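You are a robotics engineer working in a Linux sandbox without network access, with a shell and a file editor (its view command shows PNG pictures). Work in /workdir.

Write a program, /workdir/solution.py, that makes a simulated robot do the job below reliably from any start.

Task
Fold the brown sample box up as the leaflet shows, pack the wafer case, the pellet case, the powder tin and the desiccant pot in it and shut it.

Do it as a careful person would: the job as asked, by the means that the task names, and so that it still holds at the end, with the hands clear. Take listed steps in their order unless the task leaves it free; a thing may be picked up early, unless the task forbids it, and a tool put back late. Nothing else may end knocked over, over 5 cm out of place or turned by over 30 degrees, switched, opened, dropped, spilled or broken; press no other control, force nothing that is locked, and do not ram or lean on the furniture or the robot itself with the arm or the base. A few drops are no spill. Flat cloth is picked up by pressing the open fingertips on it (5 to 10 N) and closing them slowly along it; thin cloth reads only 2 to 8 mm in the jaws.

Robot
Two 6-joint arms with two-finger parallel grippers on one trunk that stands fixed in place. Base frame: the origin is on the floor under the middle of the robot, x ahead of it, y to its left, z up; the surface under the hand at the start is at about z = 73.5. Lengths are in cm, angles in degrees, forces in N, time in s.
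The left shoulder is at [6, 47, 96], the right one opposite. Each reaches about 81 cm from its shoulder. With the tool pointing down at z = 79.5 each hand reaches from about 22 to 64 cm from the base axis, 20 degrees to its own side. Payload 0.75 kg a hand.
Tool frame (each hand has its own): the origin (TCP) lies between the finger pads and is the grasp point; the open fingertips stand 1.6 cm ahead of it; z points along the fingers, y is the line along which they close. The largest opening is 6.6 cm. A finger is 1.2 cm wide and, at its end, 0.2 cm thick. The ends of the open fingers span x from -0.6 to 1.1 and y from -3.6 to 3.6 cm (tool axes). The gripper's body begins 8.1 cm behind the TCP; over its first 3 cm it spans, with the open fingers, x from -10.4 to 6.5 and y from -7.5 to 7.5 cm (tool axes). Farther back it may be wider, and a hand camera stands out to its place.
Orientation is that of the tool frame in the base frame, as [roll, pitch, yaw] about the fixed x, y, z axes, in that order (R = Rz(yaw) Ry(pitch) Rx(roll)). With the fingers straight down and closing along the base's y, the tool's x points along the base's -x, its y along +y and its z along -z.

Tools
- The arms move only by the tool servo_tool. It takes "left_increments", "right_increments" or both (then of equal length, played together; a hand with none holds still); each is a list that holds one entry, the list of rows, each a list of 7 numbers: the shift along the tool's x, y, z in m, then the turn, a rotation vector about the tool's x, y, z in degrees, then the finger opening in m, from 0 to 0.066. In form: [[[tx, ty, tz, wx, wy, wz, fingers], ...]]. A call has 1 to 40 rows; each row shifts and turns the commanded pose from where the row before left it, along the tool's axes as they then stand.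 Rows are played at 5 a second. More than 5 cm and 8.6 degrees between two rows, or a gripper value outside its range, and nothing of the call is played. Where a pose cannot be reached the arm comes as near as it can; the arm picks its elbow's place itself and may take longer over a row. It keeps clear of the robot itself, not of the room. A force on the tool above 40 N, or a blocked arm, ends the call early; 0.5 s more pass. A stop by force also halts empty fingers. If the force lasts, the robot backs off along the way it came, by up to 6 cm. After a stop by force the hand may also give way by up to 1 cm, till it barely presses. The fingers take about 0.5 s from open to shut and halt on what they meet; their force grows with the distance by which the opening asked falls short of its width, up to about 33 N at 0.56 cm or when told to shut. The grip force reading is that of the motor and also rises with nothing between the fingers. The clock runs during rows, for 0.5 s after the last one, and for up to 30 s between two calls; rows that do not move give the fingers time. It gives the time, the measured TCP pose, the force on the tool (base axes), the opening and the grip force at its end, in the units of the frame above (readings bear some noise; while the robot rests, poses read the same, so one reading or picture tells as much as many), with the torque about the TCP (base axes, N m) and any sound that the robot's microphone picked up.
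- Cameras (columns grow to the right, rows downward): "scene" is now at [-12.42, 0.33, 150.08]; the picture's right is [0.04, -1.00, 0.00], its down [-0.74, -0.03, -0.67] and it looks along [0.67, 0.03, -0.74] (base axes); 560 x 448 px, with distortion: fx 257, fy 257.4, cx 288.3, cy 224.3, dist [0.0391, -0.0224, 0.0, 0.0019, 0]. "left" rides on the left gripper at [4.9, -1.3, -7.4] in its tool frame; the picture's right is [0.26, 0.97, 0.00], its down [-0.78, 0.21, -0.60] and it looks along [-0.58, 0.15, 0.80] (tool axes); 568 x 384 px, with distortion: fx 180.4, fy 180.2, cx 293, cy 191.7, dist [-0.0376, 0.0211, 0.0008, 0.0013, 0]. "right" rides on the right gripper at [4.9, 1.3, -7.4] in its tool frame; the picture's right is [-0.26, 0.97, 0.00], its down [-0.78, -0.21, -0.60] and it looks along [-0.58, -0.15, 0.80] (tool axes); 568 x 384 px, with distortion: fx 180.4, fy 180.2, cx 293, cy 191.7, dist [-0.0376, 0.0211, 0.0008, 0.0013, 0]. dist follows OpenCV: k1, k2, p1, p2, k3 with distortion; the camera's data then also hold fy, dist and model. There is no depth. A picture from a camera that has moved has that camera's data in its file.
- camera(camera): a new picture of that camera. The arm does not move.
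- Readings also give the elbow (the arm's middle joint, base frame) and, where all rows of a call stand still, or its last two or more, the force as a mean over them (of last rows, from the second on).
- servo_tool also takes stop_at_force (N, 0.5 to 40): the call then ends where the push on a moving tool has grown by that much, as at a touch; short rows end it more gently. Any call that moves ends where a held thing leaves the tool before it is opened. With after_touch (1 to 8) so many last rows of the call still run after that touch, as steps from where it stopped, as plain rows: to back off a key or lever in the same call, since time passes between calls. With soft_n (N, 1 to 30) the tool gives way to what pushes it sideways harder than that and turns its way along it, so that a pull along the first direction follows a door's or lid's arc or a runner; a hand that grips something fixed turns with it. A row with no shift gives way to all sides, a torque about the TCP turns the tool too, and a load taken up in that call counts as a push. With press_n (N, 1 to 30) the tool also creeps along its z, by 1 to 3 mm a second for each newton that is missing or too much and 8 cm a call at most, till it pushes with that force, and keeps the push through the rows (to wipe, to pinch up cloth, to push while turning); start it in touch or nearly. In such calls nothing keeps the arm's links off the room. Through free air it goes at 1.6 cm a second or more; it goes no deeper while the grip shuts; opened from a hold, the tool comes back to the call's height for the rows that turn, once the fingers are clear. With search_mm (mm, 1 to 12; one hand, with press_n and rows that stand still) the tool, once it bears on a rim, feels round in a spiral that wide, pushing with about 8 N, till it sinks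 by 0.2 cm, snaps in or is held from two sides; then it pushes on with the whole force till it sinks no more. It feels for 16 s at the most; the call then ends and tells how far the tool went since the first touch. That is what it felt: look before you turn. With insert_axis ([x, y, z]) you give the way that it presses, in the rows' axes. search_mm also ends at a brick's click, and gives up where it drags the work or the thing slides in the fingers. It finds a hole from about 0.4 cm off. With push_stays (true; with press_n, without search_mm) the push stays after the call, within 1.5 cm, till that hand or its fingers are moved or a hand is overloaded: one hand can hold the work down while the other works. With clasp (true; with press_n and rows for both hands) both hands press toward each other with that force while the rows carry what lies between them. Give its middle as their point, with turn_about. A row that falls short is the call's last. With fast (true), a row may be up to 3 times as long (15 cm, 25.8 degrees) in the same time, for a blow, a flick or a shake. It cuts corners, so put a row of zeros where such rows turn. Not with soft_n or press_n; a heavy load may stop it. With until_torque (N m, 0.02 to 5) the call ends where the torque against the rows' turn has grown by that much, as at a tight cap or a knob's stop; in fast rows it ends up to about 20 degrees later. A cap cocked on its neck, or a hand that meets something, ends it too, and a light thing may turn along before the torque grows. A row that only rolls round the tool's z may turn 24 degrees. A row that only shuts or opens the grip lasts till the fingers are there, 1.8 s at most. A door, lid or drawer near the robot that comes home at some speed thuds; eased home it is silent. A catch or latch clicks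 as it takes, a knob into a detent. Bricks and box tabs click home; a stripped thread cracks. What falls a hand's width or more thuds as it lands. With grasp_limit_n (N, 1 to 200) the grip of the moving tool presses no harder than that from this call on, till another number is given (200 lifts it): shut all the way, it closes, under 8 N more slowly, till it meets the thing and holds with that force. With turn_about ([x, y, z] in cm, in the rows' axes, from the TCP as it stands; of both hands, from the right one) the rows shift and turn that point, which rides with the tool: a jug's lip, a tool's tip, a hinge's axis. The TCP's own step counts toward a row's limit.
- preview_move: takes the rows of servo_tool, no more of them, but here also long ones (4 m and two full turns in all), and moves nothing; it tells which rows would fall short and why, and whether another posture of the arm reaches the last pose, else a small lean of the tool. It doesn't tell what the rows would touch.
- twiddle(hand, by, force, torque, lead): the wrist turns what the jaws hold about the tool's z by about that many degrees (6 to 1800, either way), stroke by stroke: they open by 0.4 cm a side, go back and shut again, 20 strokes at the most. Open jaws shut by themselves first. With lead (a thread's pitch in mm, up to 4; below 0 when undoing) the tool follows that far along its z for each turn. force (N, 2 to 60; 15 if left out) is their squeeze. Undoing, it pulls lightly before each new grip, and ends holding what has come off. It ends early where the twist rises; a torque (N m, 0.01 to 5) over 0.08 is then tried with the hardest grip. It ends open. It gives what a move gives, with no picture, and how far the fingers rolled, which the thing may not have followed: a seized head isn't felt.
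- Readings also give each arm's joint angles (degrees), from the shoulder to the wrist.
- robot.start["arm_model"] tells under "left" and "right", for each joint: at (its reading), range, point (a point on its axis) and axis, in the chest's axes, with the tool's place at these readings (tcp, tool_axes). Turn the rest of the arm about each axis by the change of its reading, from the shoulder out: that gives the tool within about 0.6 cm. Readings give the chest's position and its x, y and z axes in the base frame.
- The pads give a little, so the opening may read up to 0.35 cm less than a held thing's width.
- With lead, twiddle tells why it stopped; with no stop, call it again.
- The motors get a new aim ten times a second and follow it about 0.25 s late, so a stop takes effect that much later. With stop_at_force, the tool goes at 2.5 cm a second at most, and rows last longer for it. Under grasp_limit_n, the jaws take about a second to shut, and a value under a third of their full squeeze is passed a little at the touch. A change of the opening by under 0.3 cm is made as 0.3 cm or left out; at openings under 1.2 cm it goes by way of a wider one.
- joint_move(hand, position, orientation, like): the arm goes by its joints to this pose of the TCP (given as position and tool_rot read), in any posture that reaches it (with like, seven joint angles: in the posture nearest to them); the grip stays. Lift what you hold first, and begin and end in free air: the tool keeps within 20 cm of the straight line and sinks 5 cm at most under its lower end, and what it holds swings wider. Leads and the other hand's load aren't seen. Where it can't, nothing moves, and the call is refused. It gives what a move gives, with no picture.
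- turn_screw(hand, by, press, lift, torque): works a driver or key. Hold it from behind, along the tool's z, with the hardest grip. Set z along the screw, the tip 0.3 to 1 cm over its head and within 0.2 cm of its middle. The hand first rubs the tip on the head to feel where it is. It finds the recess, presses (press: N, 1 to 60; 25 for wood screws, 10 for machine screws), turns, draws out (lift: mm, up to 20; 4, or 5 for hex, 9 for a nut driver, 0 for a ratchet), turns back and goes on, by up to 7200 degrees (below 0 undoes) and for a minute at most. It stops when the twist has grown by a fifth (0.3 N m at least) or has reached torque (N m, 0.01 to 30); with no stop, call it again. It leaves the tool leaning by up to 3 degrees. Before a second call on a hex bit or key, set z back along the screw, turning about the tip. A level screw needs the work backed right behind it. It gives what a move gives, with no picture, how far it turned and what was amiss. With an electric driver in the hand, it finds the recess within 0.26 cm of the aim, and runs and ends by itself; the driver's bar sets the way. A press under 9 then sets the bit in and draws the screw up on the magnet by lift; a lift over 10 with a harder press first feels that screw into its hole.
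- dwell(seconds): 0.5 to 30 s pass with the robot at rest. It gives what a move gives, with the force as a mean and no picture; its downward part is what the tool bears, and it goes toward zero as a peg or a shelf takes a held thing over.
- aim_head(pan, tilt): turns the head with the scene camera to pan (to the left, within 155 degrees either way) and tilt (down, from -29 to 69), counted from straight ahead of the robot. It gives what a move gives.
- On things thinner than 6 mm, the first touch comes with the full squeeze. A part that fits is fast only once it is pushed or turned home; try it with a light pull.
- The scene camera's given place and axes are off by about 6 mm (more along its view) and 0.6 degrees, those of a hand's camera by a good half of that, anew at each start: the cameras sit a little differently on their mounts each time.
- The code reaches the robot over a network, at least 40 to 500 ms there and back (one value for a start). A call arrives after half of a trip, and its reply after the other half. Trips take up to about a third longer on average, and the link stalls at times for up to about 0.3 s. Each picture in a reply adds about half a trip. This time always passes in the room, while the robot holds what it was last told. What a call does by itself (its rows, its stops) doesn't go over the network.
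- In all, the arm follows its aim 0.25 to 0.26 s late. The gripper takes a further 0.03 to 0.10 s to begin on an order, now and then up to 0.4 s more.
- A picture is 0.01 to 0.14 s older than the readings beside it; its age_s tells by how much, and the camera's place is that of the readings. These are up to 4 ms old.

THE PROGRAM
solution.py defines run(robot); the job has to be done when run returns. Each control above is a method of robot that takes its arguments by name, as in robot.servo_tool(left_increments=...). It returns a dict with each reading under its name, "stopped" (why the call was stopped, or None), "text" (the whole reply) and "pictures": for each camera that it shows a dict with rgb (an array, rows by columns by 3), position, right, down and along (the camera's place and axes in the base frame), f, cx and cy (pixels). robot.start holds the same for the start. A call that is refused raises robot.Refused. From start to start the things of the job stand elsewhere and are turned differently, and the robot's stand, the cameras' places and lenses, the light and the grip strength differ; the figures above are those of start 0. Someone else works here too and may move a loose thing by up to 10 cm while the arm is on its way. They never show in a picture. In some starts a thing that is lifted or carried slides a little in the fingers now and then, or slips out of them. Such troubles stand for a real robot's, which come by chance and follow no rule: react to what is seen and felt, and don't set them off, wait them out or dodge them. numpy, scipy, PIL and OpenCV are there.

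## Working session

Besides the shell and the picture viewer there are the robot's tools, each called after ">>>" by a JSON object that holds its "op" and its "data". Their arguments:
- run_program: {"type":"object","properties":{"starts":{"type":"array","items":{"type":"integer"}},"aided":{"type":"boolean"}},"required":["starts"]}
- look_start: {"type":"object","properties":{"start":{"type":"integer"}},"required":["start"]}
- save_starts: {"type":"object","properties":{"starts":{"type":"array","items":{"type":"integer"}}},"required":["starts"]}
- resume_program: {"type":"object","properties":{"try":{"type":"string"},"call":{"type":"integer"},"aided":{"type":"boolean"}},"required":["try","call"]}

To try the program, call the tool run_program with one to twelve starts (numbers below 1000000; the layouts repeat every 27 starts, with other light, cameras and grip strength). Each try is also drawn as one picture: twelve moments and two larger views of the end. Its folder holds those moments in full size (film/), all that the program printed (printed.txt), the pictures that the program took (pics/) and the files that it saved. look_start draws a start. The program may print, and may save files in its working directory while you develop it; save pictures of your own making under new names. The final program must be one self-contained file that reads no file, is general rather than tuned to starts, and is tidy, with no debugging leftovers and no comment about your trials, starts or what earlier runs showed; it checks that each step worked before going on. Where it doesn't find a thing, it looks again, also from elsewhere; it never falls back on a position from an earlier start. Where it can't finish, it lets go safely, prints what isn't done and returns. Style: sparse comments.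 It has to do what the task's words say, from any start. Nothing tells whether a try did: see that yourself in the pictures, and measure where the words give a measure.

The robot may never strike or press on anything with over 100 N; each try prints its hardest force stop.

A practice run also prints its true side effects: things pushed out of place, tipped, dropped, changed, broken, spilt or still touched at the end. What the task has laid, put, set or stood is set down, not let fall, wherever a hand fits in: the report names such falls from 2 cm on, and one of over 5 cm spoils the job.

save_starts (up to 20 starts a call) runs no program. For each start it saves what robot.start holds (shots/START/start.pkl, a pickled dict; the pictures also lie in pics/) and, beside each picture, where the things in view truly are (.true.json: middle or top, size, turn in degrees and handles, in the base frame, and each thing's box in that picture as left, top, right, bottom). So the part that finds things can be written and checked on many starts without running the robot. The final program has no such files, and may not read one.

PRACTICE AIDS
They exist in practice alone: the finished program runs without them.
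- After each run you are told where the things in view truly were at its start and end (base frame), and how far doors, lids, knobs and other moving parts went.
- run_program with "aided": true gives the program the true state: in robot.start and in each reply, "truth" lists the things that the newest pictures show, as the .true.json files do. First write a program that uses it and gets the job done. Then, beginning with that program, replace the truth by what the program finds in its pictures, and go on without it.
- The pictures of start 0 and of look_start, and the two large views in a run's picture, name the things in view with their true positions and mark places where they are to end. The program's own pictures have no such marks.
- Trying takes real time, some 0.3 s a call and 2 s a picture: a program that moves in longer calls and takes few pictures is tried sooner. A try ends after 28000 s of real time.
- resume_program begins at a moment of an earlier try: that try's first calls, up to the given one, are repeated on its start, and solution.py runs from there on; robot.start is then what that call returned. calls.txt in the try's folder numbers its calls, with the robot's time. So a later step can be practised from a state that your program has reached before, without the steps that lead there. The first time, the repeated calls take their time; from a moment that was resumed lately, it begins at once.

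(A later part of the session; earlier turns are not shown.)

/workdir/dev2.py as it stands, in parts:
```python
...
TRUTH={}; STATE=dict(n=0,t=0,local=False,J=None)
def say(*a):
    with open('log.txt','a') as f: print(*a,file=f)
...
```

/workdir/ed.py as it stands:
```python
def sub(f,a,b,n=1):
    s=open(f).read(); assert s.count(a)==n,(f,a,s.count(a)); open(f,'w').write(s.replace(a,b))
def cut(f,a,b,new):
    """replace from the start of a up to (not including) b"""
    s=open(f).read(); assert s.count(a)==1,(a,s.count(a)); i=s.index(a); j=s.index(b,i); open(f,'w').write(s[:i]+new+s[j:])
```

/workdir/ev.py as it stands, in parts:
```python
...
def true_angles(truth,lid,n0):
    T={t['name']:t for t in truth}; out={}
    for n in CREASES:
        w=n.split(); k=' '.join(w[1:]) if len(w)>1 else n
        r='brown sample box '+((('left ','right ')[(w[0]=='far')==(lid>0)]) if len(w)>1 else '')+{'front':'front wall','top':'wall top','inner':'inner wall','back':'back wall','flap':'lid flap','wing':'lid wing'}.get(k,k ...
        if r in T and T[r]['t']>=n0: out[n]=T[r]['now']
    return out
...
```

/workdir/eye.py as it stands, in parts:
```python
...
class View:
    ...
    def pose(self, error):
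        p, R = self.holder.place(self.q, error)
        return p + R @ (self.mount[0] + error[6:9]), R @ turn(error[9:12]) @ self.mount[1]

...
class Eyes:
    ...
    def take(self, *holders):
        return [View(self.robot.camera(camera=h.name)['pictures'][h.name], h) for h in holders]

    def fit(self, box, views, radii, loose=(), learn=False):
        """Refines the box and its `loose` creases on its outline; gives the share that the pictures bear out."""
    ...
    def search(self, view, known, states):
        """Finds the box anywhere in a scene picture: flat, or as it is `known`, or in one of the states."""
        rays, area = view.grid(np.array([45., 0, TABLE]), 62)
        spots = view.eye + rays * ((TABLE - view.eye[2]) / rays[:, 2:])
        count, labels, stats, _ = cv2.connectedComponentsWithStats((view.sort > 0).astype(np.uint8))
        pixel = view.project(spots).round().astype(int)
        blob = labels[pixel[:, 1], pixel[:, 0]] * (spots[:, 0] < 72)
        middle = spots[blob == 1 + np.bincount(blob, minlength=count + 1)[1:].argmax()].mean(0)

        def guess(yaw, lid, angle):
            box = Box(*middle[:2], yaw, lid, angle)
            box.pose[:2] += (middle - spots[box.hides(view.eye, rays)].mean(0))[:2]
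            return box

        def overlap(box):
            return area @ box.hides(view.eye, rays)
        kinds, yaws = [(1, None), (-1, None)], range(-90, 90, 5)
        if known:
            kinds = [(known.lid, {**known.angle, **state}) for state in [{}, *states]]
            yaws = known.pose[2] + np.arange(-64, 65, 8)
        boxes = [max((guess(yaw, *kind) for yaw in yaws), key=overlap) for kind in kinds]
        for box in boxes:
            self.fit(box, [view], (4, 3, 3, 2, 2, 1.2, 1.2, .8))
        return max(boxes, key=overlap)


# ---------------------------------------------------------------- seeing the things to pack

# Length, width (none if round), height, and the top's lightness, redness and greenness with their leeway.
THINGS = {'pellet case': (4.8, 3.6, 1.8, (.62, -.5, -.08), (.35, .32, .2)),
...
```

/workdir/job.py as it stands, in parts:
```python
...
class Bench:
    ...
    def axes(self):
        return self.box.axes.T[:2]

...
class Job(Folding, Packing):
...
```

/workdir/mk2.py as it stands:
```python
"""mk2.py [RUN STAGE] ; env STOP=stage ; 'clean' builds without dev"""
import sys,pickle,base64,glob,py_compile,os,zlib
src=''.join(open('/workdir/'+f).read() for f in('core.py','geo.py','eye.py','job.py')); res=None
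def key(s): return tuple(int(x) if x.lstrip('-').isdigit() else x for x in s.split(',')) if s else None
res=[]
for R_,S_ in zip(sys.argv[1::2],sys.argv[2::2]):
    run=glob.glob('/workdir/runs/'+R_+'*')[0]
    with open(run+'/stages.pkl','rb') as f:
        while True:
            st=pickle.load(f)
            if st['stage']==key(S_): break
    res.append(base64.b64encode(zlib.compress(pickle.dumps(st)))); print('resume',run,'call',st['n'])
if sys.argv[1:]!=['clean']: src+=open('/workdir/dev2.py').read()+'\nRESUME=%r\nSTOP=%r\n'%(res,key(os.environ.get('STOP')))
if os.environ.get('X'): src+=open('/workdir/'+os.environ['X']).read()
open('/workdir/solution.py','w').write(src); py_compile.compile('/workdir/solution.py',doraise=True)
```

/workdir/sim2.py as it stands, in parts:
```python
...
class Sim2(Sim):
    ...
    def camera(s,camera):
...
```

```bash
cd /workdir; cat > e.py <<'EOF'
from ed import *
cut('eye.py',"        for box in boxes:\n            self.fit(box, [view], (4","\n\n# ---------------------------------------------------------------- seeing the things","        return max(boxes, key=lambda box: self.fit(box, [view], (4, 3, 3, 2, 2, 1.2, 1.2, .8)) * overlap(box))\n")
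EOF
python3 e.py; grep -n -B8 -A4 "4, 3, 3, 2, 2" eye.py; awk '/STEP raise_back/{p=1} p' runs/064_start221/log.txt | cut -c1-150
```

```text
262-
263-        def overlap(box):
264-            return area @ box.hides(view.eye, rays)
265-        kinds, yaws = [(1, None), (-1, None)], range(-90, 90, 5)
266-        if known:
267-            kinds = [(known.lid, {**known.angle, **state}) for state in [{}, *states]]
268-            yaws = known.pose[2] + np.arange(-64, 65, 8)
269-        boxes = [max((guess(yaw, *kind) for yaw in yaws), key=overlap) for kind in kinds]
270:        return max(boxes, key=lambda box: self.fit(box, [view], (4, 3, 3, 2, 2, 1.2, 1.2, .8)) * overlap(box))
271-
272-
273-# ---------------------------------------------------------------- seeing the things to pack
274-
STEP raise_back call 485 t 889.3
 . 486 894.9 r aim [-0.   -7.33  3.6 ] err [-0.21 -0.   -0.48] push [ -0.   3. -15.] F [ 0. -4. 15.] gap 0.88 25.1 z 3.15 3.10
 : 486 inner=96
 . 487 904.9 l aim [-7.66 15.56 11.41] err [ 0.11  0.27 -0.29] push [0. 0. 2.] F [-7.  9. -1.] gap 0.28 9.3 z 11.14 11.12
 : 487 lid=10 nW=93
 . 488 910.3 l aim [ 0. 31. 15.] err [ 0.03 -0.04 -0.38] push [0. 0. 0.] F [ 8. -1. -1.] gap 2.97 0.2 z 15.36 13.89
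 : 488 back=10
LOOK 491 3 0.59 [42.9 -4.1  1.1] d [-0.1 -0.1 -0.9] inner=92/96 back=7/10 lid=6/10 nFE=84/90 nBE=84/88 fFE=82/90
 . 492 918.5 l aim [-2.    2.24 19.34] err [ 0.12  0.14 -0.59] push [ 0. -1. -0.] F [-6.  7.  1.] gap 6.58 0.1 z 20.93 16.56
 : 492 lid=15 nW=90
 . 493 922.1 l aim [-2.   25.4  19.76] err [ 0.12  0.05 -0.39] push [0. 0. 0.] F [ 7. -2. -2.] gap 6.58 0.0 z 21.48 17.26
 : 493 lid=4
 . 494 923.7 r aim [-0.06 -7.45  3.6 ] err [-0.08  0.03 -0.34] push [0. 0. 0.] F [-3. -1. -3.] gap 2.62 0.1 z 3.34 3.18
 : 494 top=83
 . 495 925.7 l aim [-2.28 30.   12.  ] err [ 0.07  0.15 -0.28] push [0. 0. 0.] F [1. 0. 3.] gap 6.58 0.1 z 12.94 10.50
 . 495 925.7 r aim [ -3.1 -12.   12. ] err [ 0.09  0.07 -0.2 ] push [0. 0. 0.] F [ 7.  4. -3.] gap 2.62 0.0 z 11.32 12.28
LOOK 498 3 0.69 [42.8 -4.1  1. ] d [-0.2 -0.1 -1. ] top=88/83 inner=92/96 back=33/10 lid=6/4 nFE=84/90 nBE=84/88 fFE=82/90
STEP shut_lid call 498 t 925.7
 . 499 930.0 r aim [-0.  -6.5  5.1] err [ 0.05  0.02 -0.22] push [ -0.   2. -16.] F [ 5.  1. 16.] gap 0.0 18.7 z 4.88 4.88
 . 500 937.2 l aim [-2.    0.25 12.37] err [-0.32 -0.22 -0.42] push [ 0. -1. -1.] F [1. 0. 4.] gap 0.0 19.1 z 11.95 11.95
 : 500 top=87 inner=92 lid=47
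 . 501 940.6 r aim [ 1.5  -5.95 15.56] err [-0.26  0.02 -0.45] push [0. 0. 0.] F [-8. -6. -1.] gap 6.61 0.1 z 14.44 15.79
 : 501 back=90 nBE=90 fBE=90
 . 502 941.6 l aim [-2.   -0.66 11.01] err [-0.06  0.07 -0.58] push [ 0. -1. -1.] F [-5.  6.  4.] gap 0.0 19.3 z 10.43 10.43
 : 502 lid=56
 . 503 943.6 r aim [ 1.5  -6.41  9.93] err [-0.32  0.21 -0.42] push [ 0.  0. -2.] F [2. 2. 3.] gap 6.61 0.1 z 8.82 10.19
 : 503 lid=63
 . 504 947.2 l aim [1.5 8.1 3.6] err [ 0.07  0.05 -0.39] push [ 0. -1.  0.] F [-6.  6.  2.] gap 0.0 19.8 z 3.21 3.21
 . 505 949.2 r aim [ 1.5  -5.03 11.05] err [-0.04 -0.31 -0.44] push [ 0.  0. -2.] F [-8. -9.  0.] gap 4.3 0.0 z 10.75 10.48
 : 505 back=88
 . 506 951.4 l aim [1.5 8.1 3.6] err [ 0.21  0.13 -0.43] push [ 0. -2.  0.] F [-5.  6.  3.] gap 0.0 18.8 z 3.17 3.17
 . 506 951.4 r aim [ 1.5  -4.04  9.71] err [-0.06 -0.33 -0.85] push [-0.  2. -2.] F [ 8.  3. -2.] gap 3.29 1.3 z 8.03 9.69
 : 506 back=85 lid=74 flap=94
 . 507 954.8 r aim [ 1.5  -4.84  6.04] err [0.04 0.17 0.06] push [-0.  2. -3.] F [ 0. -2.  9.] gap 3.43 0.2 z 4.88 7.33
 : 507 lid=85 flap=102
 . 508 956.8 r aim [ 1.5  -5.88  6.46] err [-0.36  0.05 -0.62] push [ 0.  0. -4.] F [-7. -6.  2.] gap 4.17 0.7 z 5.86 5.82
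 : 508 back=87 lid=89 flap=90
 . 509 958.6 r aim [ 1.5  -5.59  5.04] err [-0.23 -0.12 -0.09] push [ 0.  0. -8.] F [ 0.  1. 18.] gap 3.43 0.6 z 4.97 4.93
 : 509 lid=93 flap=85
 . 510 960.4 l aim [-0. 16. 11.] err [-0.02  0.11 -0.73] push [0. 0. 0.] F [ 6. -3. -4.] gap 0.0 19.6 z 10.27 10.27
 . 510 960.4 r aim [ -0. -10.  13.] err [-0.16  0.07 -0.56] push [0. 0. 0.] F [ 9.  7. -2.] gap 3.39 0.0 z 12.46 12.42
 : 510 top=88
 . 511 962.0 l aim [-2.24 30.   12.  ] err [ 0.02 -0.05 -0.33] push [0. 0. 0.] F [ 5. -2. -3.] gap 0.0 19.8 z 11.67 11.67
 . 511 962.0 r aim [ -2.99 -12.    12.  ] err [-0.07  0.09 -0.31] push [0. 0. 0.] F [ 8.  4. -2.] gap 3.39 0.1 z 11.06 12.31
LOOK 514 3 0.61 [42.5 -4.6 -0.4] d [-0.2 -0.1 -0.4] back=87/87 lid=91/93 nFE=84/90 nBE=84/90 fFE=82/90 fBE=84/90
 . 515 965.4 l aim [-10.87  51.5   22.5 ] err [ 0.08  0.08 -0.06] push [0. 0. 0.] F [5. 0. 1.] gap 6.61 0.1 z 22.44 22.44
 . 515 965.4 r aim [-10.21 -42.5   22.5 ] err [-0.08  0.17  0.11] push [0. 0. 0.] F [6. 0. 0.] gap 6.54 0.1 z 22.62 22.61
END 965.4 front=90 top=88 inner=92 back=87 lid=93 flap=85 nS=89 nFE=90 nBE=90 nW=90 fS=89 fFE=90 fBE=90 fW=90 pel[2.7 3.9 1.2] des[ 3.4 -2.2  1.3] waf
```

```bash
cd /workdir; sed -n '408,458p' runs/063_start221/calls.txt | awk '{printf "%s %s %s; ", $1,$2,substr($4,1,3)}'; python3 - <<'EOF'
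import cv2,numpy as np
d='/workdir/runs/063_start221/'
a=cv2.imread(d+'film/09_833s.png'); print(a.shape)
b=cv2.resize(cv2.imread(d+'pics/470_scene.png')[200:320,310:430],None,fx=6,fy=6,interpolation=cv2.INTER_CUBIC)
c=cv2.resize(cv2.imread(d+'pics/450_scene.png')[200:320,295:415],None,fx=6,fy=6,interpolation=cv2.INTER_CUBIC)
cv2.imwrite('/workdir/v/a.png',np.hstack([c,b]))
EOF
```

```text
408 772.6 cam; 409 780.3 ser; 410 783.9 ser; 411 785.3 ser; 412 787.3 ser; 413 787.4 cam; 414 787.6 cam; 415 787.7 cam; 416 791.6 ser; 417 798.8 ser; 418 802.2 ser; 419 803.2 ser; 420 805.2 ser; 421 808.8 ser; 422 810.8 ser; 423 813.0 ser; 424 816.6 ser; 425 819.6 ser; 426 821.8 ser; 427 824.8 ser; 428 827.0 ser; 429 828.8 ser; 430 830.6 ser; 431 832.4 ser; 432 832.5 cam; 433 832.6 cam; 434 832.8 cam; 435 836.7 ser; 436 840.9 ser; 437 844.3 ser; 438 846.3 ser; 439 849.3 ser; 440 851.3 ser; 441 853.5 ser; 442 856.3 ser; 443 858.3 ser; 444 860.1 ser; 445 861.9 ser; 446 863.5 ser; 447 863.6 cam; 448 863.8 cam; 449 863.9 cam; 450 865.8 ser; 451 868.4 ser; 452 870.4 ser; 453 872.0 ser; 454 872.1 cam; 455 872.3 cam; 456 872.4 cam; 457 876.3 ser; 458 880.5 ser; (400, 640, 3)
```

View /workdir/v/a.png

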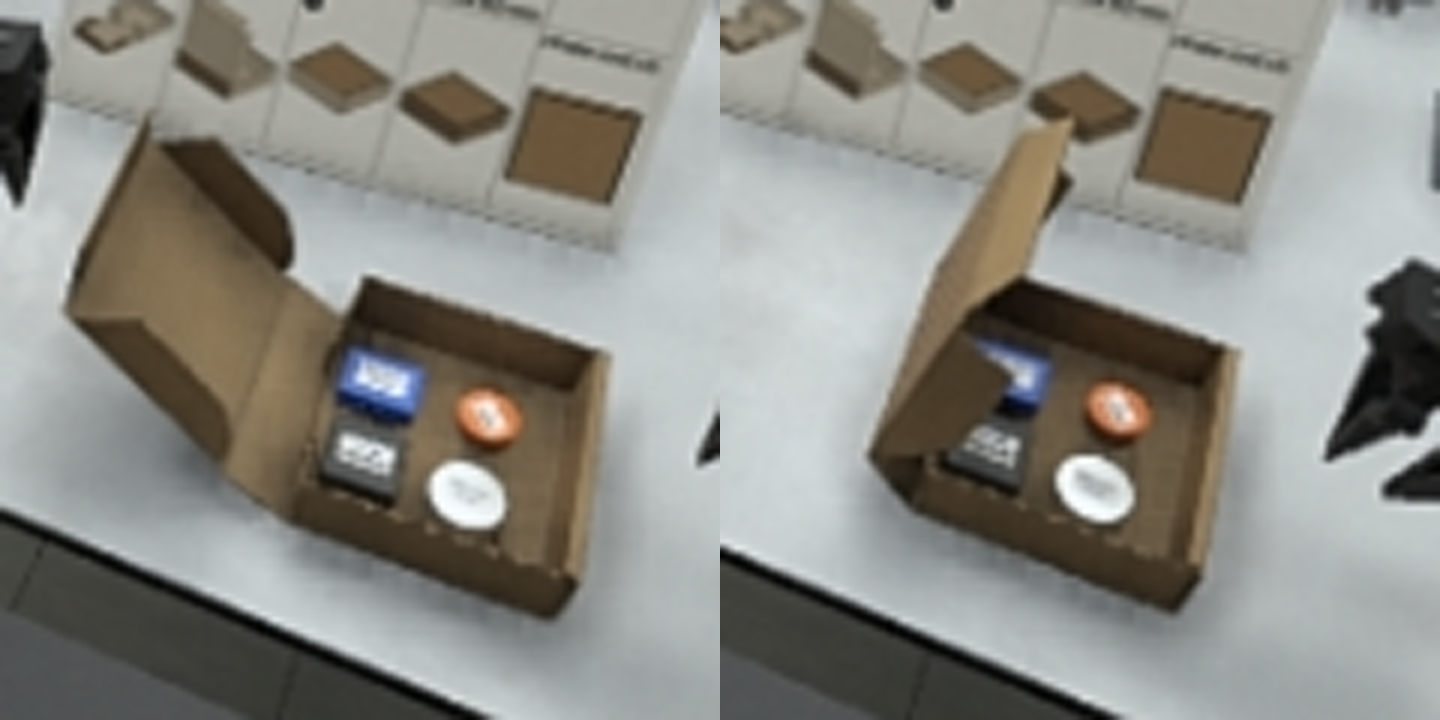

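```bash
cd /workdir; cat > solution.py <<'EOF'
def run(robot):
    s=robot.start
    print({k:s[k] for k in s if k.startswith(('right_pos','right_tool','right_fing','right_grasp','right_cont','left_pos'))})
    T={}
    for c in 'left','right','scene':
        for t in robot.camera(camera=c).get('truth') or []: T[t['name']]=t
    print({n[17:]:t.get('now') for n,t in T.items() if 'now' in t}, T.get('brown sample box'))
EOF
```

```text
(no output)
```

>>> {"op": "resume_program", "data": {"try": "063_start221", "call": 423, "aided": true}}

```text
start 221: the program ran to its end; ended at 814 s after 3 calls; force stops 0; side effects: courier box back is still touched; courier box flap is still touched; picture: runs/065_start221/film.png
truly, at the start (base frame, cm): brown sample box middle [46.3, 3.4, 73.6], turned 3.0 degrees; wafer case middle [40.8, 45.2, 74.4], turned -163.0 degrees; brown sample box inside top [46.3, 3.6, 73.8], turned 3.0 degrees; pellet case middle [55.6, 37.8, 74.4], turned 36.0 degrees; powder tin middle [46.0, -20.0, 74.5], turned -151.0 degrees; desiccant pot middle [34.8, -15.5, 74.5], turned 0.0 degrees; brown sample box lid middle [45.5, 23.0, 73.6], turned to 0.0 degrees (shut 90.0, open 0.0); brown sample box left lid wing middle [35.9, 22.9, 73.6], turned to 0.0 degrees (shut 90.0, open 0.0); brown sample box lid flap middle [45.1, 32.1, 73.6], turned to 0.0 degrees (shut 90.0, open 0.0); brown sample box back wall middle [45.9, 13.5, 73.6], turned to -0.0 degrees (shut 90.0, open 0.0); brown sample box left back ear middle [35.4, 12.9, 73.6], turned to 0.0 degrees (shut 90.0, open 0.0); brown sample box right lid wing middle [55.0, 23.7, 73.6], turned to 0.0 degrees (shut 90.0, open 0.0); brown sample box right back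 ear middle [56.4, 13.9, 73.6], turned to 0.0 degrees (shut 90.0, open 0.0); brown sample box left front ear middle [36.3, -7.3, 73.6], turned to -0.0 degrees (shut 90.0, open 0.0); brown sample box left side middle [35.8, 2.9, 73.6], turned to -0.0 degrees (shut 90.0, open 0.0); brown sample box front wall middle [46.8, -6.7, 73.6], turned to -0.0 degrees (shut 90.0, open 0.0)
truly, at the end (base frame, cm): brown sample box lid flap middle [42.9, -10.4, 81.7], turned to 83.8 degrees (shut 90.0, open 0.0); brown sample box back wall middle [42.5, 3.8, 76.1], turned to 86.9 degrees (shut 90.0, open 0.0); brown sample box wall top middle [42.9, -11.4, 78.4], turned to 91.2 degrees (shut 90.0, open 0.0); brown sample box lid middle [42.7, -2.8, 80.9], turned to 72.7 degrees (shut 90.0, open 0.0); brown sample box inner wall middle [42.9, -11.0, 76.1], turned to 87.9 degrees (shut 90.0, open 0.0); brown sample box front wall middle [42.9, -11.7, 76.1], turned to 89.4 degrees (shut 90.0, open 0.0); brown sample box left lid wing middle [35.1, -4.0, 79.3], turned to 90.6 degrees (shut 90.0, open 0.0); brown sample box left side middle [34.6, -4.3, 76.1], turned to 89.3 degrees (shut 90.0, open 0.0); box leaflet middle [72.5, 9.4, 86.8], turned -86.0 degrees; stained membrane middle [82.5, -27.0, 75.6], turned 0.0 degrees; membrane rest middle [82.5, -27.0, 74.4], turned 0.0 degrees
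truly, parts that move: brown sample box lid turns from 90 (shut) to 0 (open) degrees: 0 at the start, -0.2 to 72.7 on the way, 72.7 at the end; brown sample box left lid wing turns from 90 (shut) to 0 (open) degrees: 0 at the start, 0 to 172 on the way, 90.6 at the end; brown sample box lid flap turns from 90 (shut) to 0 (open) degrees: 0 at the start, 0 to 105.8 on the way, 83.8 at the end; brown sample box back wall turns from 90 (shut) to 0 (open) degrees: -0 at the start, -0.2 to 90.5 on the way, 86.9 at the end; brown sample box left back ear turns from 90 (shut) to 0 (open) degrees: 0 at the start, -29.5 to 165 on the way, 89.4 at the end; brown sample box right lid wing turns from 90 (shut) to 0 (open) degrees: 0 at the start, 0 to 172 on the way, 90.4 at the end; brown sample box right back ear turns from 90 (shut) to 0 (open) degrees: 0 at the start, -24.4 to 163.1 on the way, 89.4 at the end; brown sample box left front ear turns from 90 (shut) to 0 (open) degrees: -0 at the start, -29.6 to 156.5 on the way, 89.6 at the end
{'left_position': [44.31, 5.08, 78.14], 'right_position': [44.91, -10.16, 84.48], 'right_tool_rot': [147.2, -0.6, 178.1], 'right_contact_force': [7.6, 1.2, -1.9], 'right_finger_gap': 3.29, 'right_grasp_force': 1.0}
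{'lid flap': 83.8, 'back wall': 86.9, 'right back ear': 89.4, 'wall top': 91.2, 'left back ear': 89.4, 'lid': 72.7, 'inner wall': 87.9, 'front wall': 89.4, 'right front ear': 89.6, 'right lid wing': 90.4, 'left lid wing': 90.6, 'left side': 89.3} {'name': 'brown sample box', 'centre': [42.7, -4.0, 73.6], 'size': [16.3, 15.3, 0.3], 'yaw': 2.0, 'tilt': 0, 'foot_top_z': [73.5, 73.8]}
```

```bash
cd /workdir; python3 mk2.py clean; ls runs/065_start221/pics runs/065_start221/film | tr '\n' ' '; for f in runs/0[456]*/log.txt; do awk -v F=${f:5:12} '/STEP shut_lid/{p=1} p' $f | grep -a -A1 -E "r aim \[ 1.5 +-(4.04|4.84) " | grep -av "^--" | tr '\n' ' ' | sed -E 's/ \. [0-9]+ [0-9.]+ r aim \[[^]]*\] err/E/g; s/push \[[^]]*\] //g; s/F \[[^]]*\] //g; s/ z [0-9.]+ [0-9.]+//g; s/ : [0-9]+//g; s/back=[0-9]+//g; s/ +/ /g' | awk -v F=${f:5:12} 'NF{print F,$0}' | cut -c1-170; done
```

```text
runs/065_start221/film: 00_0s.png 01_43s.png 02_66s.png 03_111s.png 04_140s.png 05_200s.png 06_261s.png 07_360s.png 08_453s.png 09_626s.png 10_735s.png 11_814s.png  runs/065_start221/pics: 475_left.json 475_left.png 476_right.json 476_right.png 477_scene.json 477_scene.png 042_start58/ E [-0.09 0.01 -0.11] gap 3.4 0.1 lid=85 flap=102 
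042_start77/ E [ 0.04 -0.02 0.05] gap 3.36 0.0 lid=83 
042_start79/ E [-0.15 -0.01 -0.01] gap 3.28 0.0 lid=85 flap=100 
045_start109 E [-0.06 0.14 0.04] gap 3.4 0.0 lid=85 flap=103 
045_start110 E [ 0.04 -0.19 0.05] gap 3.36 0.0 lid=84 
045_start111 E [ 0.04 0.04 -0.03] gap 3.44 0.1 lid=85 flap=100 
045_start113 E [ 1.08 -1.84 -0.72] gap 3.95 23.0 lid=87 E [-0.33 -0.08 -0.58] gap 3.25 0.0 E [-0.18 -0.61 -0.75] gap 4.17 0.0 E [-0.65 0.55 -0.9 ] gap 3.25 0.0 E [-0.39 -
045_start114 E [-0.13 0.11 -0.17] gap 3.26 0.0 lid=85 flap=104 
045_start116 E [ 0.96 -1.93 -0.78] gap 3.56 7.3 lid=87 E [-0.48 0.01 -0.66] gap 3.31 0.1 E [-0.35 -0.43 -0.93] gap 4.21 0.0 E [-0.82 0.56 -0.9 ] gap 3.31 0.1 E [-0.58 -0.
045_start118 E [ 0.03 -0.03 -0.12] gap 3.36 0.1 lid=85 flap=105 
045_start119 E [0.15 0.17 0.32] gap 3.37 0.2 lid=82 flap=107 
045_start121 E [-0.35 0.09 -0.02] gap 3.33 0.2 lid=84 flap=100 
045_start122 E [0.16 0.17 0.24] gap 3.32 1.2 lid=83 flap=104 
046_start113 E [ 0.67 -0.37 1.15] gap 3.81 11.3 flap=86 E [-0.48 -0.04 -0.59] gap 3.29 0.0 E [-0.13 -0.55 -0.83] gap 4.2 0.0 E [0.08 1.49 1.52] gap 3.74 16.4 lid=86 flap=
047_start116 E [ 0.08 -0.11 -0.1 ] gap 3.24 0.0 lid=86 flap=102 
048_start113 E [ 0.03 -0.64 -0.91] gap 3.36 1.1 lid=76 flap=86 E [ 0.08 -0.26 0.11] gap 3.33 0.0 lid=84 flap=94 E [ 0.09 -0.62 -0.74] gap 3.33 1.1 lid=74 flap=88 E [ 0.03
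051_start139 E [-0.32 -0.51 -1. ] gap 3.32 1.5 lid=75 flap=90 E [-0.21 0.12 -0.02] gap 3.32 0.1 lid=84 flap=103 
051_start142 E [-0.03 -0.41 -0.86] gap 3.36 1.0 lid=75 flap=88 E [0.01 0.07 0.04] gap 3.34 0.0 lid=83 flap=97 
051_start147 E [-0.62 0.06 -1. ] gap 3.31 0.0 E [-0.55 0.02 -0.85] gap 3.31 0.0 E [-0.32 -0.56 -1.07] gap 4.21 0.1 E [-0.14 -0.58 -0.68] gap 3.35 1.1 lid=73 flap=90 E [-0
051_start151 E [-0.15 -0.34 -0.91] gap 3.34 1.4 lid=74 flap=91 E [-0.02 -0.1 0.06] gap 3.25 0.0 lid=84 flap=95 
051_start152 E [-0.22 -0.56 -1.07] gap 3.36 1.0 lid=75 flap=97 E [-0.06 -0.22 -0.09] gap 3.24 0.0 lid=85 flap=101 
051_start153 E [-0.4 -0.57 -0.77] gap 3.3 0.6 lid=74 flap=86 E [-0.31 -0.12 0.11] gap 3.3 0.0 lid=83 flap=97 
051_start154 E [-0.16 -0.52 -0.91] gap 3.29 1.3 lid=75 flap=88 E [-0.12 0.02 0.02] gap 3.37 0.0 lid=83 flap=99 
051_start155 E [-0.04 -0.58 -0.98] gap 3.36 0.8 lid=75 flap=91 E [-0.01 -0.01 -0.08] gap 3.25 0.1 lid=85 flap=103 
051_start156 E [-0.15 -0.23 -0.94] gap 3.33 0.6 lid=75 flap=93 E [-0.02 0.12 0.13] gap 3.39 0.1 lid=86 flap=96 
051_start157 E [ 0.03 -0.18 -0.82] gap 3.36 0.1 lid=74 flap=96 E [ 0.04 0.14 -0.03] gap 3.28 0.0 lid=86 flap=102 
051_start158 E [-0.2 -0.43 -1.04] gap 3.33 0.8 lid=75 flap=92 E [-0.23 0.08 -0.11] gap 3.4 0.0 lid=83 flap=100 
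064_start221 E [-0.06 -0.33 -0.85] gap 3.29 1.3 lid=74 flap=94 E [0.04 0.17 0.06] gap 3.43 0.2 lid=85 flap=102 
064_start238 E [-0.37 -0.57 -1.1 ] gap 3.29 0.9 lid=75 flap=95 E [-0.18 -0.12 0.06] gap 3.22 0.1 lid=85 flap=102 
```

```bash
cd /workdir; for f in runs/0[3456]*/log.txt; do if grep -aq "STEP shut_lid" $f; then echo ${f:5:12} max=$(grep -a "^ :" $f | grep -ao "flap=[0-9]*" | cut -d= -f2 | sort -n | tail -1) $(grep -a "^END" $f | grep -aoE " (back|lid|flap)=[-0-9]*" | tr -d '\n'); fi; done | sort -t= -k2,2n | tail -14
```

```text
051_start139 max=111 back=87 lid=93 flap=85
064_start238 max=111 back=87 lid=94 flap=84
042_start54/ max=112 back=88 lid=94 flap=84
051_start147 max=112 back=88 lid=95 flap=84
039_start55/ max=114 back=88 lid=95 flap=84
045_start114 max=114 back=88 lid=95 flap=83
051_start157 max=114 back=88 lid=94 flap=85
051_start158 max=114 back=87 lid=93 flap=87
037_start69/ max=115 back=87 lid=93 flap=86
045_start118 max=115 back=88 lid=95 flap=85
051_start156 max=115 back=88 lid=94 flap=84
051_start152 max=116 back=87 lid=93 flap=86
045_start111 max=117 back=87 lid=93 flap=86
046_start113 max=132 back=16 lid=45 flap=66
```

```bash
cd /workdir; cat > xc.py <<'EOF'

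_tf=Job.tuck_flap
def tuck_flap(self):
    keep=self.box.pose.copy(); self.box.pose[:2]+=OFF*self.axes()[1][:2]; self.move_=self.move
    def move(*a,**k):
        self.move_(*a,**k); self.eyes.take(self.eyes.head); A=true_angles(); say('   =',*['%s=%.0f'%(n,A[n]) for n in('back','lid','flap')])
    self.move=move
    try: return _tf(self)
    finally: self.move=self.move_; self.box.pose=keep
Job.tuck_flap=tuck_flap
_sl=Job.shut_lid
def shut_lid(self):
    if self.tries>=MAXT: raise SystemExit
    return _sl(self)
shut_lid.__name__='shut_lid'; Job.shut_lid=shut_lid
EOF
cat > xc.sh <<'EOF'
#!/bin/bash
(echo "OFF=$1; MAXT=${2:-1}"; cat xc.py) > v/x.py; X=v/x.py python3 mk2.py 064_start221 shut_lid
EOF
chmod +x xc.sh; ./xc.sh -0.8
```

```text
resume /workdir/runs/064_start221 call 498
```

>>> {"op": "resume_program", "data": {"try": "064_start221", "call": 498, "aided": true}}

```text
start 221: the program ran to its end; ended at 966 s after 21 calls; force stops 0; side effects: none; picture: runs/066_start221/film.png
truly, at the start (base frame, cm): brown sample box middle [46.3, 3.4, 73.6], turned 3.0 degrees; wafer case middle [40.8, 45.2, 74.4], turned -163.0 degrees; brown sample box inside top [46.3, 3.6, 73.8], turned 3.0 degrees; pellet case middle [55.6, 37.8, 74.4], turned 36.0 degrees; powder tin middle [46.0, -20.0, 74.5], turned -151.0 degrees; desiccant pot middle [34.8, -15.5, 74.5], turned 0.0 degrees; brown sample box lid middle [45.5, 23.0, 73.6], turned to 0.0 degrees (shut 90.0, open 0.0); brown sample box left lid wing middle [35.9, 22.9, 73.6], turned to 0.0 degrees (shut 90.0, open 0.0); brown sample box lid flap middle [45.1, 32.1, 73.6], turned to 0.0 degrees (shut 90.0, open 0.0); brown sample box back wall middle [45.9, 13.5, 73.6], turned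 to -0.0 degrees (shut 90.0, open 0.0); brown sample box left back ear middle [35.4, 12.9, 73.6], turned to 0.0 degrees (shut 90.0, open 0.0); brown sample box right lid wing middle [55.0, 23.7, 73.6], turned to 0.0 degrees (shut 90.0, open 0.0); brown sample box right back ear middle [56.4, 13.9, 73.6], turned to 0.0 degrees (shut 90.0, open 0.0); brown sample box left front ear middle [36.3, -7.3, 73.6], turned to -0.0 degrees (shut 90.0, open 0.0); brown sample box left side middle [35.8, 2.9, 73.6], turned to -0.0 degrees (shut 90.0, open 0.0); brown sample box front wall middle [46.8, -6.7, 73.6], turned to -0.0 degrees (shut 90.0, open 0.0)
truly, at the end (base frame, cm): brown sample box middle [43.2, -4.9, 73.6], turned 1.0 degrees; brown sample box inside top [43.2, -4.8, 73.8], turned 1.0 degrees; brown sample box wall top middle [43.3, -12.3, 78.5], turned to 88.1 degrees (shut 90.0, open 0.0); brown sample box front wall middle [43.3, -12.6, 76.1], turned to 89.5 degrees (shut 90.0, open 0.0); relief valve middle [63.0, 66.5, 75.5], turned 180.0 degrees; brown sample box inner wall middle [43.3, -12.0, 76.1], turned to 92.3 degrees (shut 90.0, open 0.0); column lid middle [56.1, 74.5, 74.5], turned 180.0 degrees
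truly, parts that move: brown sample box lid turns from 90 (shut) to 0 (open) degrees: 0 at the start, -0.2 to 95.2 on the way, 95.1 at the end; brown sample box left lid wing turns from 90 (shut) to 0 (open) degrees: 0 at the start, 0 to 172 on the way, 89.6 at the end; brown sample box lid flap turns from 90 (shut) to 0 (open) degrees: 0 at the start, 0 to 106.6 on the way, 83 at the end; brown sample box back wall turns from 90 (shut) to 0 (open) degrees: -0 at the start, -0.1 to 90.5 on the way, 87.5 at the end; brown sample box left back ear turns from 90 (shut) to 0 (open) degrees: 0 at the start, -28.9 to 166.8 on the way, 89.6 at the end; brown sample box right lid wing turns from 90 (shut) to 0 (open) degrees: 0 at the start, 0 to 172 on the way, 89.7 at the end; brown sample box right back ear turns from 90 (shut) to 0 (open) degrees: 0 at the start, -23.6 to 163.5 on the way, 84 at the end; brown sample box left front ear turns from 90 (shut) to 0 (open) degrees: -0 at the start, -28.9 to 154.9 on the way, 89.6 at the end
The box is folded, packed and shut.
```

```bash
cd /workdir; cat > xs.sh <<'EOF'
#!/bin/bash
grep -aE "^ \. [0-9]+ [0-9.]+ r|^   =|FAIL|LOOK|^#|^END|CRASH" runs/$1*/log.txt | sed -E 's/^ \. ([0-9]+) [0-9.]+ r aim/\1/; s/push \[[^]]*\] //; s/ z [0-9.]+ [0-9.]+//' | tr '\n' '~' | sed 's/~   =/ =/g' | tr '~' '\n' | cut -c1-140
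EOF
chmod +x xs.sh; ./xs.sh 066
```

```text
499 [-0.  -6.5  5.1] err [ 0.07 -0.06 -0.3 ] F [ 6.  1. 16.] gap 0.0 18.6
501 [ 1.5  -5.95 15.56] err [-0.33  0.01 -0.35] F [-8. -6. -1.] gap 6.61 0.2
503 [ 1.5  -6.41  9.93] err [-0.29  0.2  -0.42] F [2. 2. 3.] gap 6.61 0.1
505 [ 1.5  -5.03 11.05] err [-0.1  -0.21 -0.4 ] F [-8. -9.  1.] gap 4.3 0.7 = back=90 lid=62 flap=52
507 [ 1.5  -4.04  9.71] err [-0.09 -0.22 -0.83] F [ 8.  3. -3.] gap 3.36 1.3 = back=87 lid=73 flap=86
509 [ 1.5  -4.84  6.04] err [-0.15  0.23  0.  ] F [ 2. -0.  8.] gap 3.33 0.1 = back=86 lid=83 flap=97
511 [ 1.5  -5.88  6.46] err [-0.33  0.07 -0.61] F [-7. -6.  2.] gap 4.2 0.1 = back=87 lid=89 flap=90
513 [ 1.5  -5.59  5.04] err [ 0.01 -0.36 -0.51] F [-6. -6. 10.] gap 3.36 0.0
514 [ -0. -10.  13.] err [-0.15  0.05 -0.7 ] F [ 9.  7. -2.] gap 3.39 0.0
515 [ -2.99 -12.    12.  ] err [-0.03  0.04 -0.38] F [ 8.  6. -3.] gap 3.39 0.0
LOOK 518 3 0.62 [43.  -5.   0.2] d [-0.2 -0.1 -0.8] back=86/88 lid=92/95 nFE=84/90 nBE=84/90 fFE=82/90
519 [-11.09 -41.94  22.5 ] err [-0.03  0.08  0.16] F [ 5. -0. -1.] gap 6.61 0.0
END 965.9 front=90 top=88 inner=92 back=88 lid=95 flap=83 nS=90 nFE=90 nBE=90 nW=90 fS=90 fFE=90 fBE=84 fW=90 pel[2.7 4.1 1.2] des[ 3.4 -2.2
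```

```bash
cd /workdir; ./xc.sh -1.5
```

```text
resume /workdir/runs/064_start221 call 498
```

>>> {"op": "resume_program", "data": {"try": "064_start221", "call": 498, "aided": true}}

```text
start 221: the program ran to its end; ended at 965 s after 21 calls; force stops 0; side effects: none; picture: runs/067_start221/film.png
truly, at the start (base frame, cm): brown sample box middle [46.3, 3.4, 73.6], turned 3.0 degrees; wafer case middle [40.8, 45.2, 74.4], turned -163.0 degrees; brown sample box inside top [46.3, 3.6, 73.8], turned 3.0 degrees; pellet case middle [55.6, 37.8, 74.4], turned 36.0 degrees; powder tin middle [46.0, -20.0, 74.5], turned -151.0 degrees; desiccant pot middle [34.8, -15.5, 74.5], turned 0.0 degrees; brown sample box lid middle [45.5, 23.0, 73.6], turned to 0.0 degrees (shut 90.0, open 0.0); brown sample box left lid wing middle [35.9, 22.9, 73.6], turned to 0.0 degrees (shut 90.0, open 0.0); brown sample box lid flap middle [45.1, 32.1, 73.6], turned to 0.0 degrees (shut 90.0, open 0.0); brown sample box back wall middle [45.9, 13.5, 73.6], turned to -0.0 degrees (shut 90.0, open 0.0); brown sample box left back ear middle [35.4, 12.9, 73.6], turned to 0.0 degrees (shut 90.0, open 0.0); brown sample box right lid wing middle [55.0, 23.7, 73.6], turned to 0.0 degrees (shut 90.0, open 0.0); brown sample box right back ear middle [56.4, 13.9, 73.6], turned to 0.0 degrees (shut 90.0, open 0.0); brown sample box left front ear middle [36.3, -7.3, 73.6], turned to -0.0 degrees (shut 90.0, open 0.0); brown sample box left side middle [35.8, 2.9, 73.6], turned to -0.0 degrees (shut 90.0, open 0.0); brown sample box front wall middle [46.8, -6.7, 73.6], turned to -0.0 degrees (shut 90.0, open 0.0)
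truly, at the end (base frame, cm): brown sample box middle [43.0, -5.4, 73.6], turned 1.0 degrees; brown sample box inside top [43.0, -5.2, 73.8], turned 1.0 degrees; brown sample box wall top middle [43.1, -12.8, 78.5], turned to 86.9 degrees (shut 90.0, open 0.0); brown sample box front wall middle [43.1, -13.1, 76.1], turned to 89.4 degrees (shut 90.0, open 0.0); brown sample box inner wall middle [43.1, -12.4, 76.1], turned to 92.2 degrees (shut 90.0, open 0.0); relief valve middle [63.0, 66.5, 75.5], turned 180.0 degrees; column lid middle [56.1, 74.5, 74.5], turned 180.0 degrees
truly, parts that move: brown sample box lid turns from 90 (shut) to 0 (open) degrees: 0 at the start, 0 to 95.1 on the way, 95.1 at the end; brown sample box left lid wing turns from 90 (shut) to 0 (open) degrees: 0 at the start, 0 to 90.4 on the way, 89.8 at the end; brown sample box lid flap turns from 90 (shut) to 0 (open) degrees: 0 at the start, 0 to 96.6 on the way, 84.5 at the end; brown sample box back wall turns from 90 (shut) to 0 (open) degrees: -0 at the start, -0 to 90.5 on the way, 87.5 at the end; brown sample box left back ear turns from 90 (shut) to 0 (open) degrees: 0 at the start, 0 to 90 on the way, 89.5 at the end; brown sample box right lid wing turns from 90 (shut) to 0 (open) degrees: 0 at the start, 0 to 90.2 on the way, 89.8 at the end; brown sample box right back ear turns from 90 (shut) to 0 (open) degrees: 0 at the start, 0 to 90 on the way, 89.5 at the end; brown sample box left front ear turns from 90 (shut) to 0 (open) degrees: -0 at the start, -0 to 89.6 on the way, 89.6 at the end
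The box is folded, packed and shut.
```

```bash
cd /workdir; ./xs.sh 067
```

```text
499 [-0.  -6.5  5.1] err [-0.02 -0.01 -0.26] F [ 4.  0. 16.] gap 0.0 18.6
501 [ 1.5  -5.95 15.56] err [-0.33  0.04 -0.41] F [-8. -6. -1.] gap 6.61 0.2
503 [ 1.5  -6.41  9.93] err [-0.25  0.19 -0.3 ] F [2. 2. 3.] gap 6.61 0.1
505 [ 1.5  -5.03 11.05] err [-0.1  -0.18 -0.3 ] F [-8. -7.  0.] gap 4.27 0.1 = back=90 lid=62 flap=52
507 [ 1.5  -4.04  9.71] err [-0.17 -0.11 -0.69] F [ 8.  3. -2.] gap 3.36 0.6 = back=89 lid=70 flap=86
509 [ 1.5  -4.84  6.04] err [-0.09  0.21  0.05] F [ 0. -1.  8.] gap 3.36 0.0 = back=86 lid=83 flap=97
511 [ 1.5  -5.88  6.46] err [-0.42  0.03 -0.61] F [-7. -6.  2.] gap 4.17 0.0 = back=87 lid=89 flap=90
513 [ 1.5  -5.59  5.04] err [-0.08 -0.41 -0.56] F [ 1. -1. 11.] gap 3.39 0.0
514 [ -0. -10.  13.] err [-0.15  0.05 -0.67] F [ 8.  7. -2.] gap 3.43 0.0
515 [ -2.99 -12.    12.  ] err [-0.04  0.05 -0.34] F [ 8.  6. -2.] gap 3.43 0.0
LOOK 518 3 0.62 [42.8 -5.5  0.6] d [-0.2 -0.1 -0.4] back=86/88 lid=92/95 nFE=84/90 nBE=84/90 fFE=82/90 fBE=84/90
519 [-11.22 -41.37  22.5 ] err [0.03 0.18 0.12] F [ 6.  0. -0.] gap 6.58 0.0
END 965.4 front=89 top=87 inner=92 back=88 lid=95 flap=84 nS=90 nFE=90 nBE=90 nW=90 fS=90 fFE=90 fBE=90 fW=90 pel[2.7 4.  1.2] des[ 3.4 -2.2
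```

```bash
cd /workdir; cat > xc.py <<'EOF'

_tf=Job.tuck_flap; _as=Job.astride; ON=[0]
def astride(self,*a,**k):
    w=_as(self,*a,**k); w.p=w.p+ON[0]*(self.box.axes@OFF); return w
Job.astride=astride
def tuck_flap(self):
    self.move_=self.move; ON[0]=1; n=[0]
    def move(*a,**k):
        self.move_(*a,**k); self.eyes.take(self.eyes.head); A=true_angles(); say('   =',*['%s=%.0f'%(n,A[n]) for n in('back','lid','flap')],TRUTH['brown sample box']['centre'][1])
        n[0]+=1
        if n[0]==FORCE: self.fore.grip=9
    self.move=move
    try: return _tf(self)
    finally: self.move=self.move_; ON[0]=0
Job.tuck_flap=tuck_flap
_sl=Job.shut_lid
def shut_lid(self):
    if self.tries>=MAXT: raise SystemExit
    return _sl(self)
shut_lid.__name__='shut_lid'; Job.shut_lid=shut_lid
EOF
cat > xc.sh <<'EOF'
#!/bin/bash
(echo "OFF=$1; FORCE=${2:-0}; MAXT=${3:-1}"; cat xc.py) > v/x.py; X=v/x.py python3 mk2.py 064_start221 shut_lid
EOF
./xc.sh "[0,-1.2,0]"
```

```text
resume /workdir/runs/064_start221 call 498
```

>>> {"op": "resume_program", "data": {"try": "064_start221", "call": 498, "aided": true}}

```text
start 221: the program ran to its end; ended at 962 s after 20 calls; force stops 0; side effects: none; picture: runs/068_start221/film.png
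truly, at the start (base frame, cm): brown sample box middle [46.3, 3.4, 73.6], turned 3.0 degrees; wafer case middle [40.8, 45.2, 74.4], turned -163.0 degrees; brown sample box inside top [46.3, 3.6, 73.8], turned 3.0 degrees; pellet case middle [55.6, 37.8, 74.4], turned 36.0 degrees; powder tin middle [46.0, -20.0, 74.5], turned -151.0 degrees; desiccant pot middle [34.8, -15.5, 74.5], turned 0.0 degrees; brown sample box lid middle [45.5, 23.0, 73.6], turned to 0.0 degrees (shut 90.0, open 0.0); brown sample box left lid wing middle [35.9, 22.9, 73.6], turned to 0.0 degrees (shut 90.0, open 0.0); brown sample box lid flap middle [45.1, 32.1, 73.6], turned to 0.0 degrees (shut 90.0, open 0.0); brown sample box back wall middle [45.9, 13.5, 73.6], turned to -0.0 degrees (shut 90.0, open 0.0); brown sample box left back ear middle [35.4, 12.9, 73.6], turned to 0.0 degrees (shut 90.0, open 0.0); brown sample box right lid wing middle [55.0, 23.7, 73.6], turned to 0.0 degrees (shut 90.0, open 0.0); brown sample box right back ear middle [56.4, 13.9, 73.6], turned to 0.0 degrees (shut 90.0, open 0.0); brown sample box left front ear middle [36.3, -7.3, 73.6], turned to -0.0 degrees (shut 90.0, open 0.0); brown sample box left side middle [35.8, 2.9, 73.6], turned to -0.0 degrees (shut 90.0, open 0.0); brown sample box front wall middle [46.8, -6.7, 73.6], turned to -0.0 degrees (shut 90.0, open 0.0)
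truly, at the end (base frame, cm): brown sample box middle [43.1, -3.9, 73.6], turned 1.0 degrees; wafer case middle [39.8, -0.2, 74.7], turned 91.0 degrees; brown sample box inside top [43.1, -3.7, 73.8], turned 1.0 degrees; pellet case middle [45.5, 0.0, 74.7], turned -88.0 degrees; powder tin middle [40.0, -6.2, 74.8], turned -96.0 degrees; desiccant pot middle [46.3, -6.3, 74.8], turned 43.0 degrees; brown sample box wall top middle [43.2, -11.2, 78.5], turned to 86.1 degrees (shut 90.0, open 0.0); brown sample box front wall middle [43.2, -11.5, 76.1], turned to 89.4 degrees (shut 90.0, open 0.0); brown sample box inner wall middle [43.2, -10.8, 76.1], turned to 93.0 degrees (shut 90.0, open 0.0); brown sample box left side middle [34.9, -3.9, 76.1], turned to 89.0 degrees (shut 90.0, open 0.0); brown sample box right side middle [51.3, -3.8, 76.1], turned to 89.0 degrees (shut 90.0, open 0.0); brown sample box lid flap middle [43.0, 3.5, 93.0], turned to 28.2 degrees (shut 90.0, open 0.0); brown sample box lid middle [43.0, 5.8, 84.4], turned to 50.0 degrees (shut 90.0, open 0.0); brown sample box left lid wing middle [35.3, 3.9, 84.4], turned to 90.1 degrees (shut 90.0, open 0.0); brown sample box left back ear middle [37.5, 3.5, 76.1], turned to 88.3 degrees (shut 90.0, open 0.0); brown sample box right lid wing middle [50.7, 4.0, 84.4], turned to 90.0 degrees (shut 90.0, open 0.0)
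truly, parts that move: brown sample box lid turns from 90 (shut) to 0 (open) degrees: 0 at the start, 0 to 91.4 on the way, 50 at the end; brown sample box left lid wing turns from 90 (shut) to 0 (open) degrees: 0 at the start, 0 to 90.4 on the way, 90.1 at the end; brown sample box lid flap turns from 90 (shut) to 0 (open) degrees: 0 at the start, 0 to 74.7 on the way, 28.2 at the end; brown sample box back wall turns from 90 (shut) to 0 (open) degrees: -0 at the start, -0 to 90.5 on the way, 83.4 at the end; brown sample box left back ear turns from 90 (shut) to 0 (open) degrees: 0 at the start, 0 to 90 on the way, 88.3 at the end; brown sample box right lid wing turns from 90 (shut) to 0 (open) degrees: 0 at the start, 0 to 90.2 on the way, 90 at the end; brown sample box right back ear turns from 90 (shut) to 0 (open) degrees: 0 at the start, 0 to 90 on the way, 89.1 at the end; brown sample box left front ear turns from 90 (shut) to 0 (open) degrees: -0 at the start, -0 to 90.4 on the way, 89.6 at the end
```

```bash
cd /workdir; ./xs.sh 068
```

```text
499 [-0.  -6.5  5.1] err [-0.04 -0.05 -0.29] F [ 4.  0. 17.] gap 0.0 18.6
501 [ 1.5  -5.95 15.56] err [-0.29  0.09 -0.38] F [-8. -6. -1.] gap 6.61 0.2
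503 [ 1.5  -6.41  9.93] err [-0.29  0.18 -0.39] F [1. 2. 3.] gap 6.61 0.0
505 [ 1.5  -6.23 11.05] err [-0.08 -0.11 -0.3 ] F [-9. -8.  0.] gap 4.27 0.0 = back=90 lid=62 flap=52 -5.2
507 [ 1.5  -5.24  9.71] err [-0.22  0.   -0.77] F [ 9.  3. -2.] gap 3.33 0.5 = back=88 lid=72 flap=75 -3.7
509 [ 1.5  -6.04  6.04] err [ 0.26 -0.14  0.27] F [-2. -5. 12.] gap 3.25 0.1 = back=90 lid=81 flap=66 -3.4
511 [ 1.5  -7.08  6.46] err [-0.35  0.13 -0.49] F [-8. -5.  3.] gap 4.2 0.2 = back=90 lid=85 flap=40 -3.7
513 [ 1.5  -5.59  5.04] err [ 0.12 -0.35  0.23] F [-2. -3. 20.] gap 3.33 0.2
514 [ -0. -10.  13.] err [-0.14  0.13 -0.59] F [ 8.  8. -2.] gap 3.43 0.0
515 [ -2.99 -12.    12.  ] err [-0.06  0.06 -0.32] F [ 8.  5. -1.] gap 3.43 0.0
LOOK 518 3 0.54 [42.8 -4.  -0. ] d [-0.3 -0.1 -1. ] back=46/83 lid=50/50 flap=85/28 nFE=84/90 nBE=84/88 fFE=82/90 fBE=84/89
END 961.7 front=89 top=86 inner=93 back=83 lid=50 flap=28 nS=89 nFE=90 nBE=88 nW=90 fS=89 fFE=90 fBE=89 fW=90 pel[2.7 4.  1.2] des[ 3.5 -2.3
```

```bash
cd /workdir; ./xc.sh "[0,1.5,0]"
```

```text
resume /workdir/runs/064_start221 call 498
```

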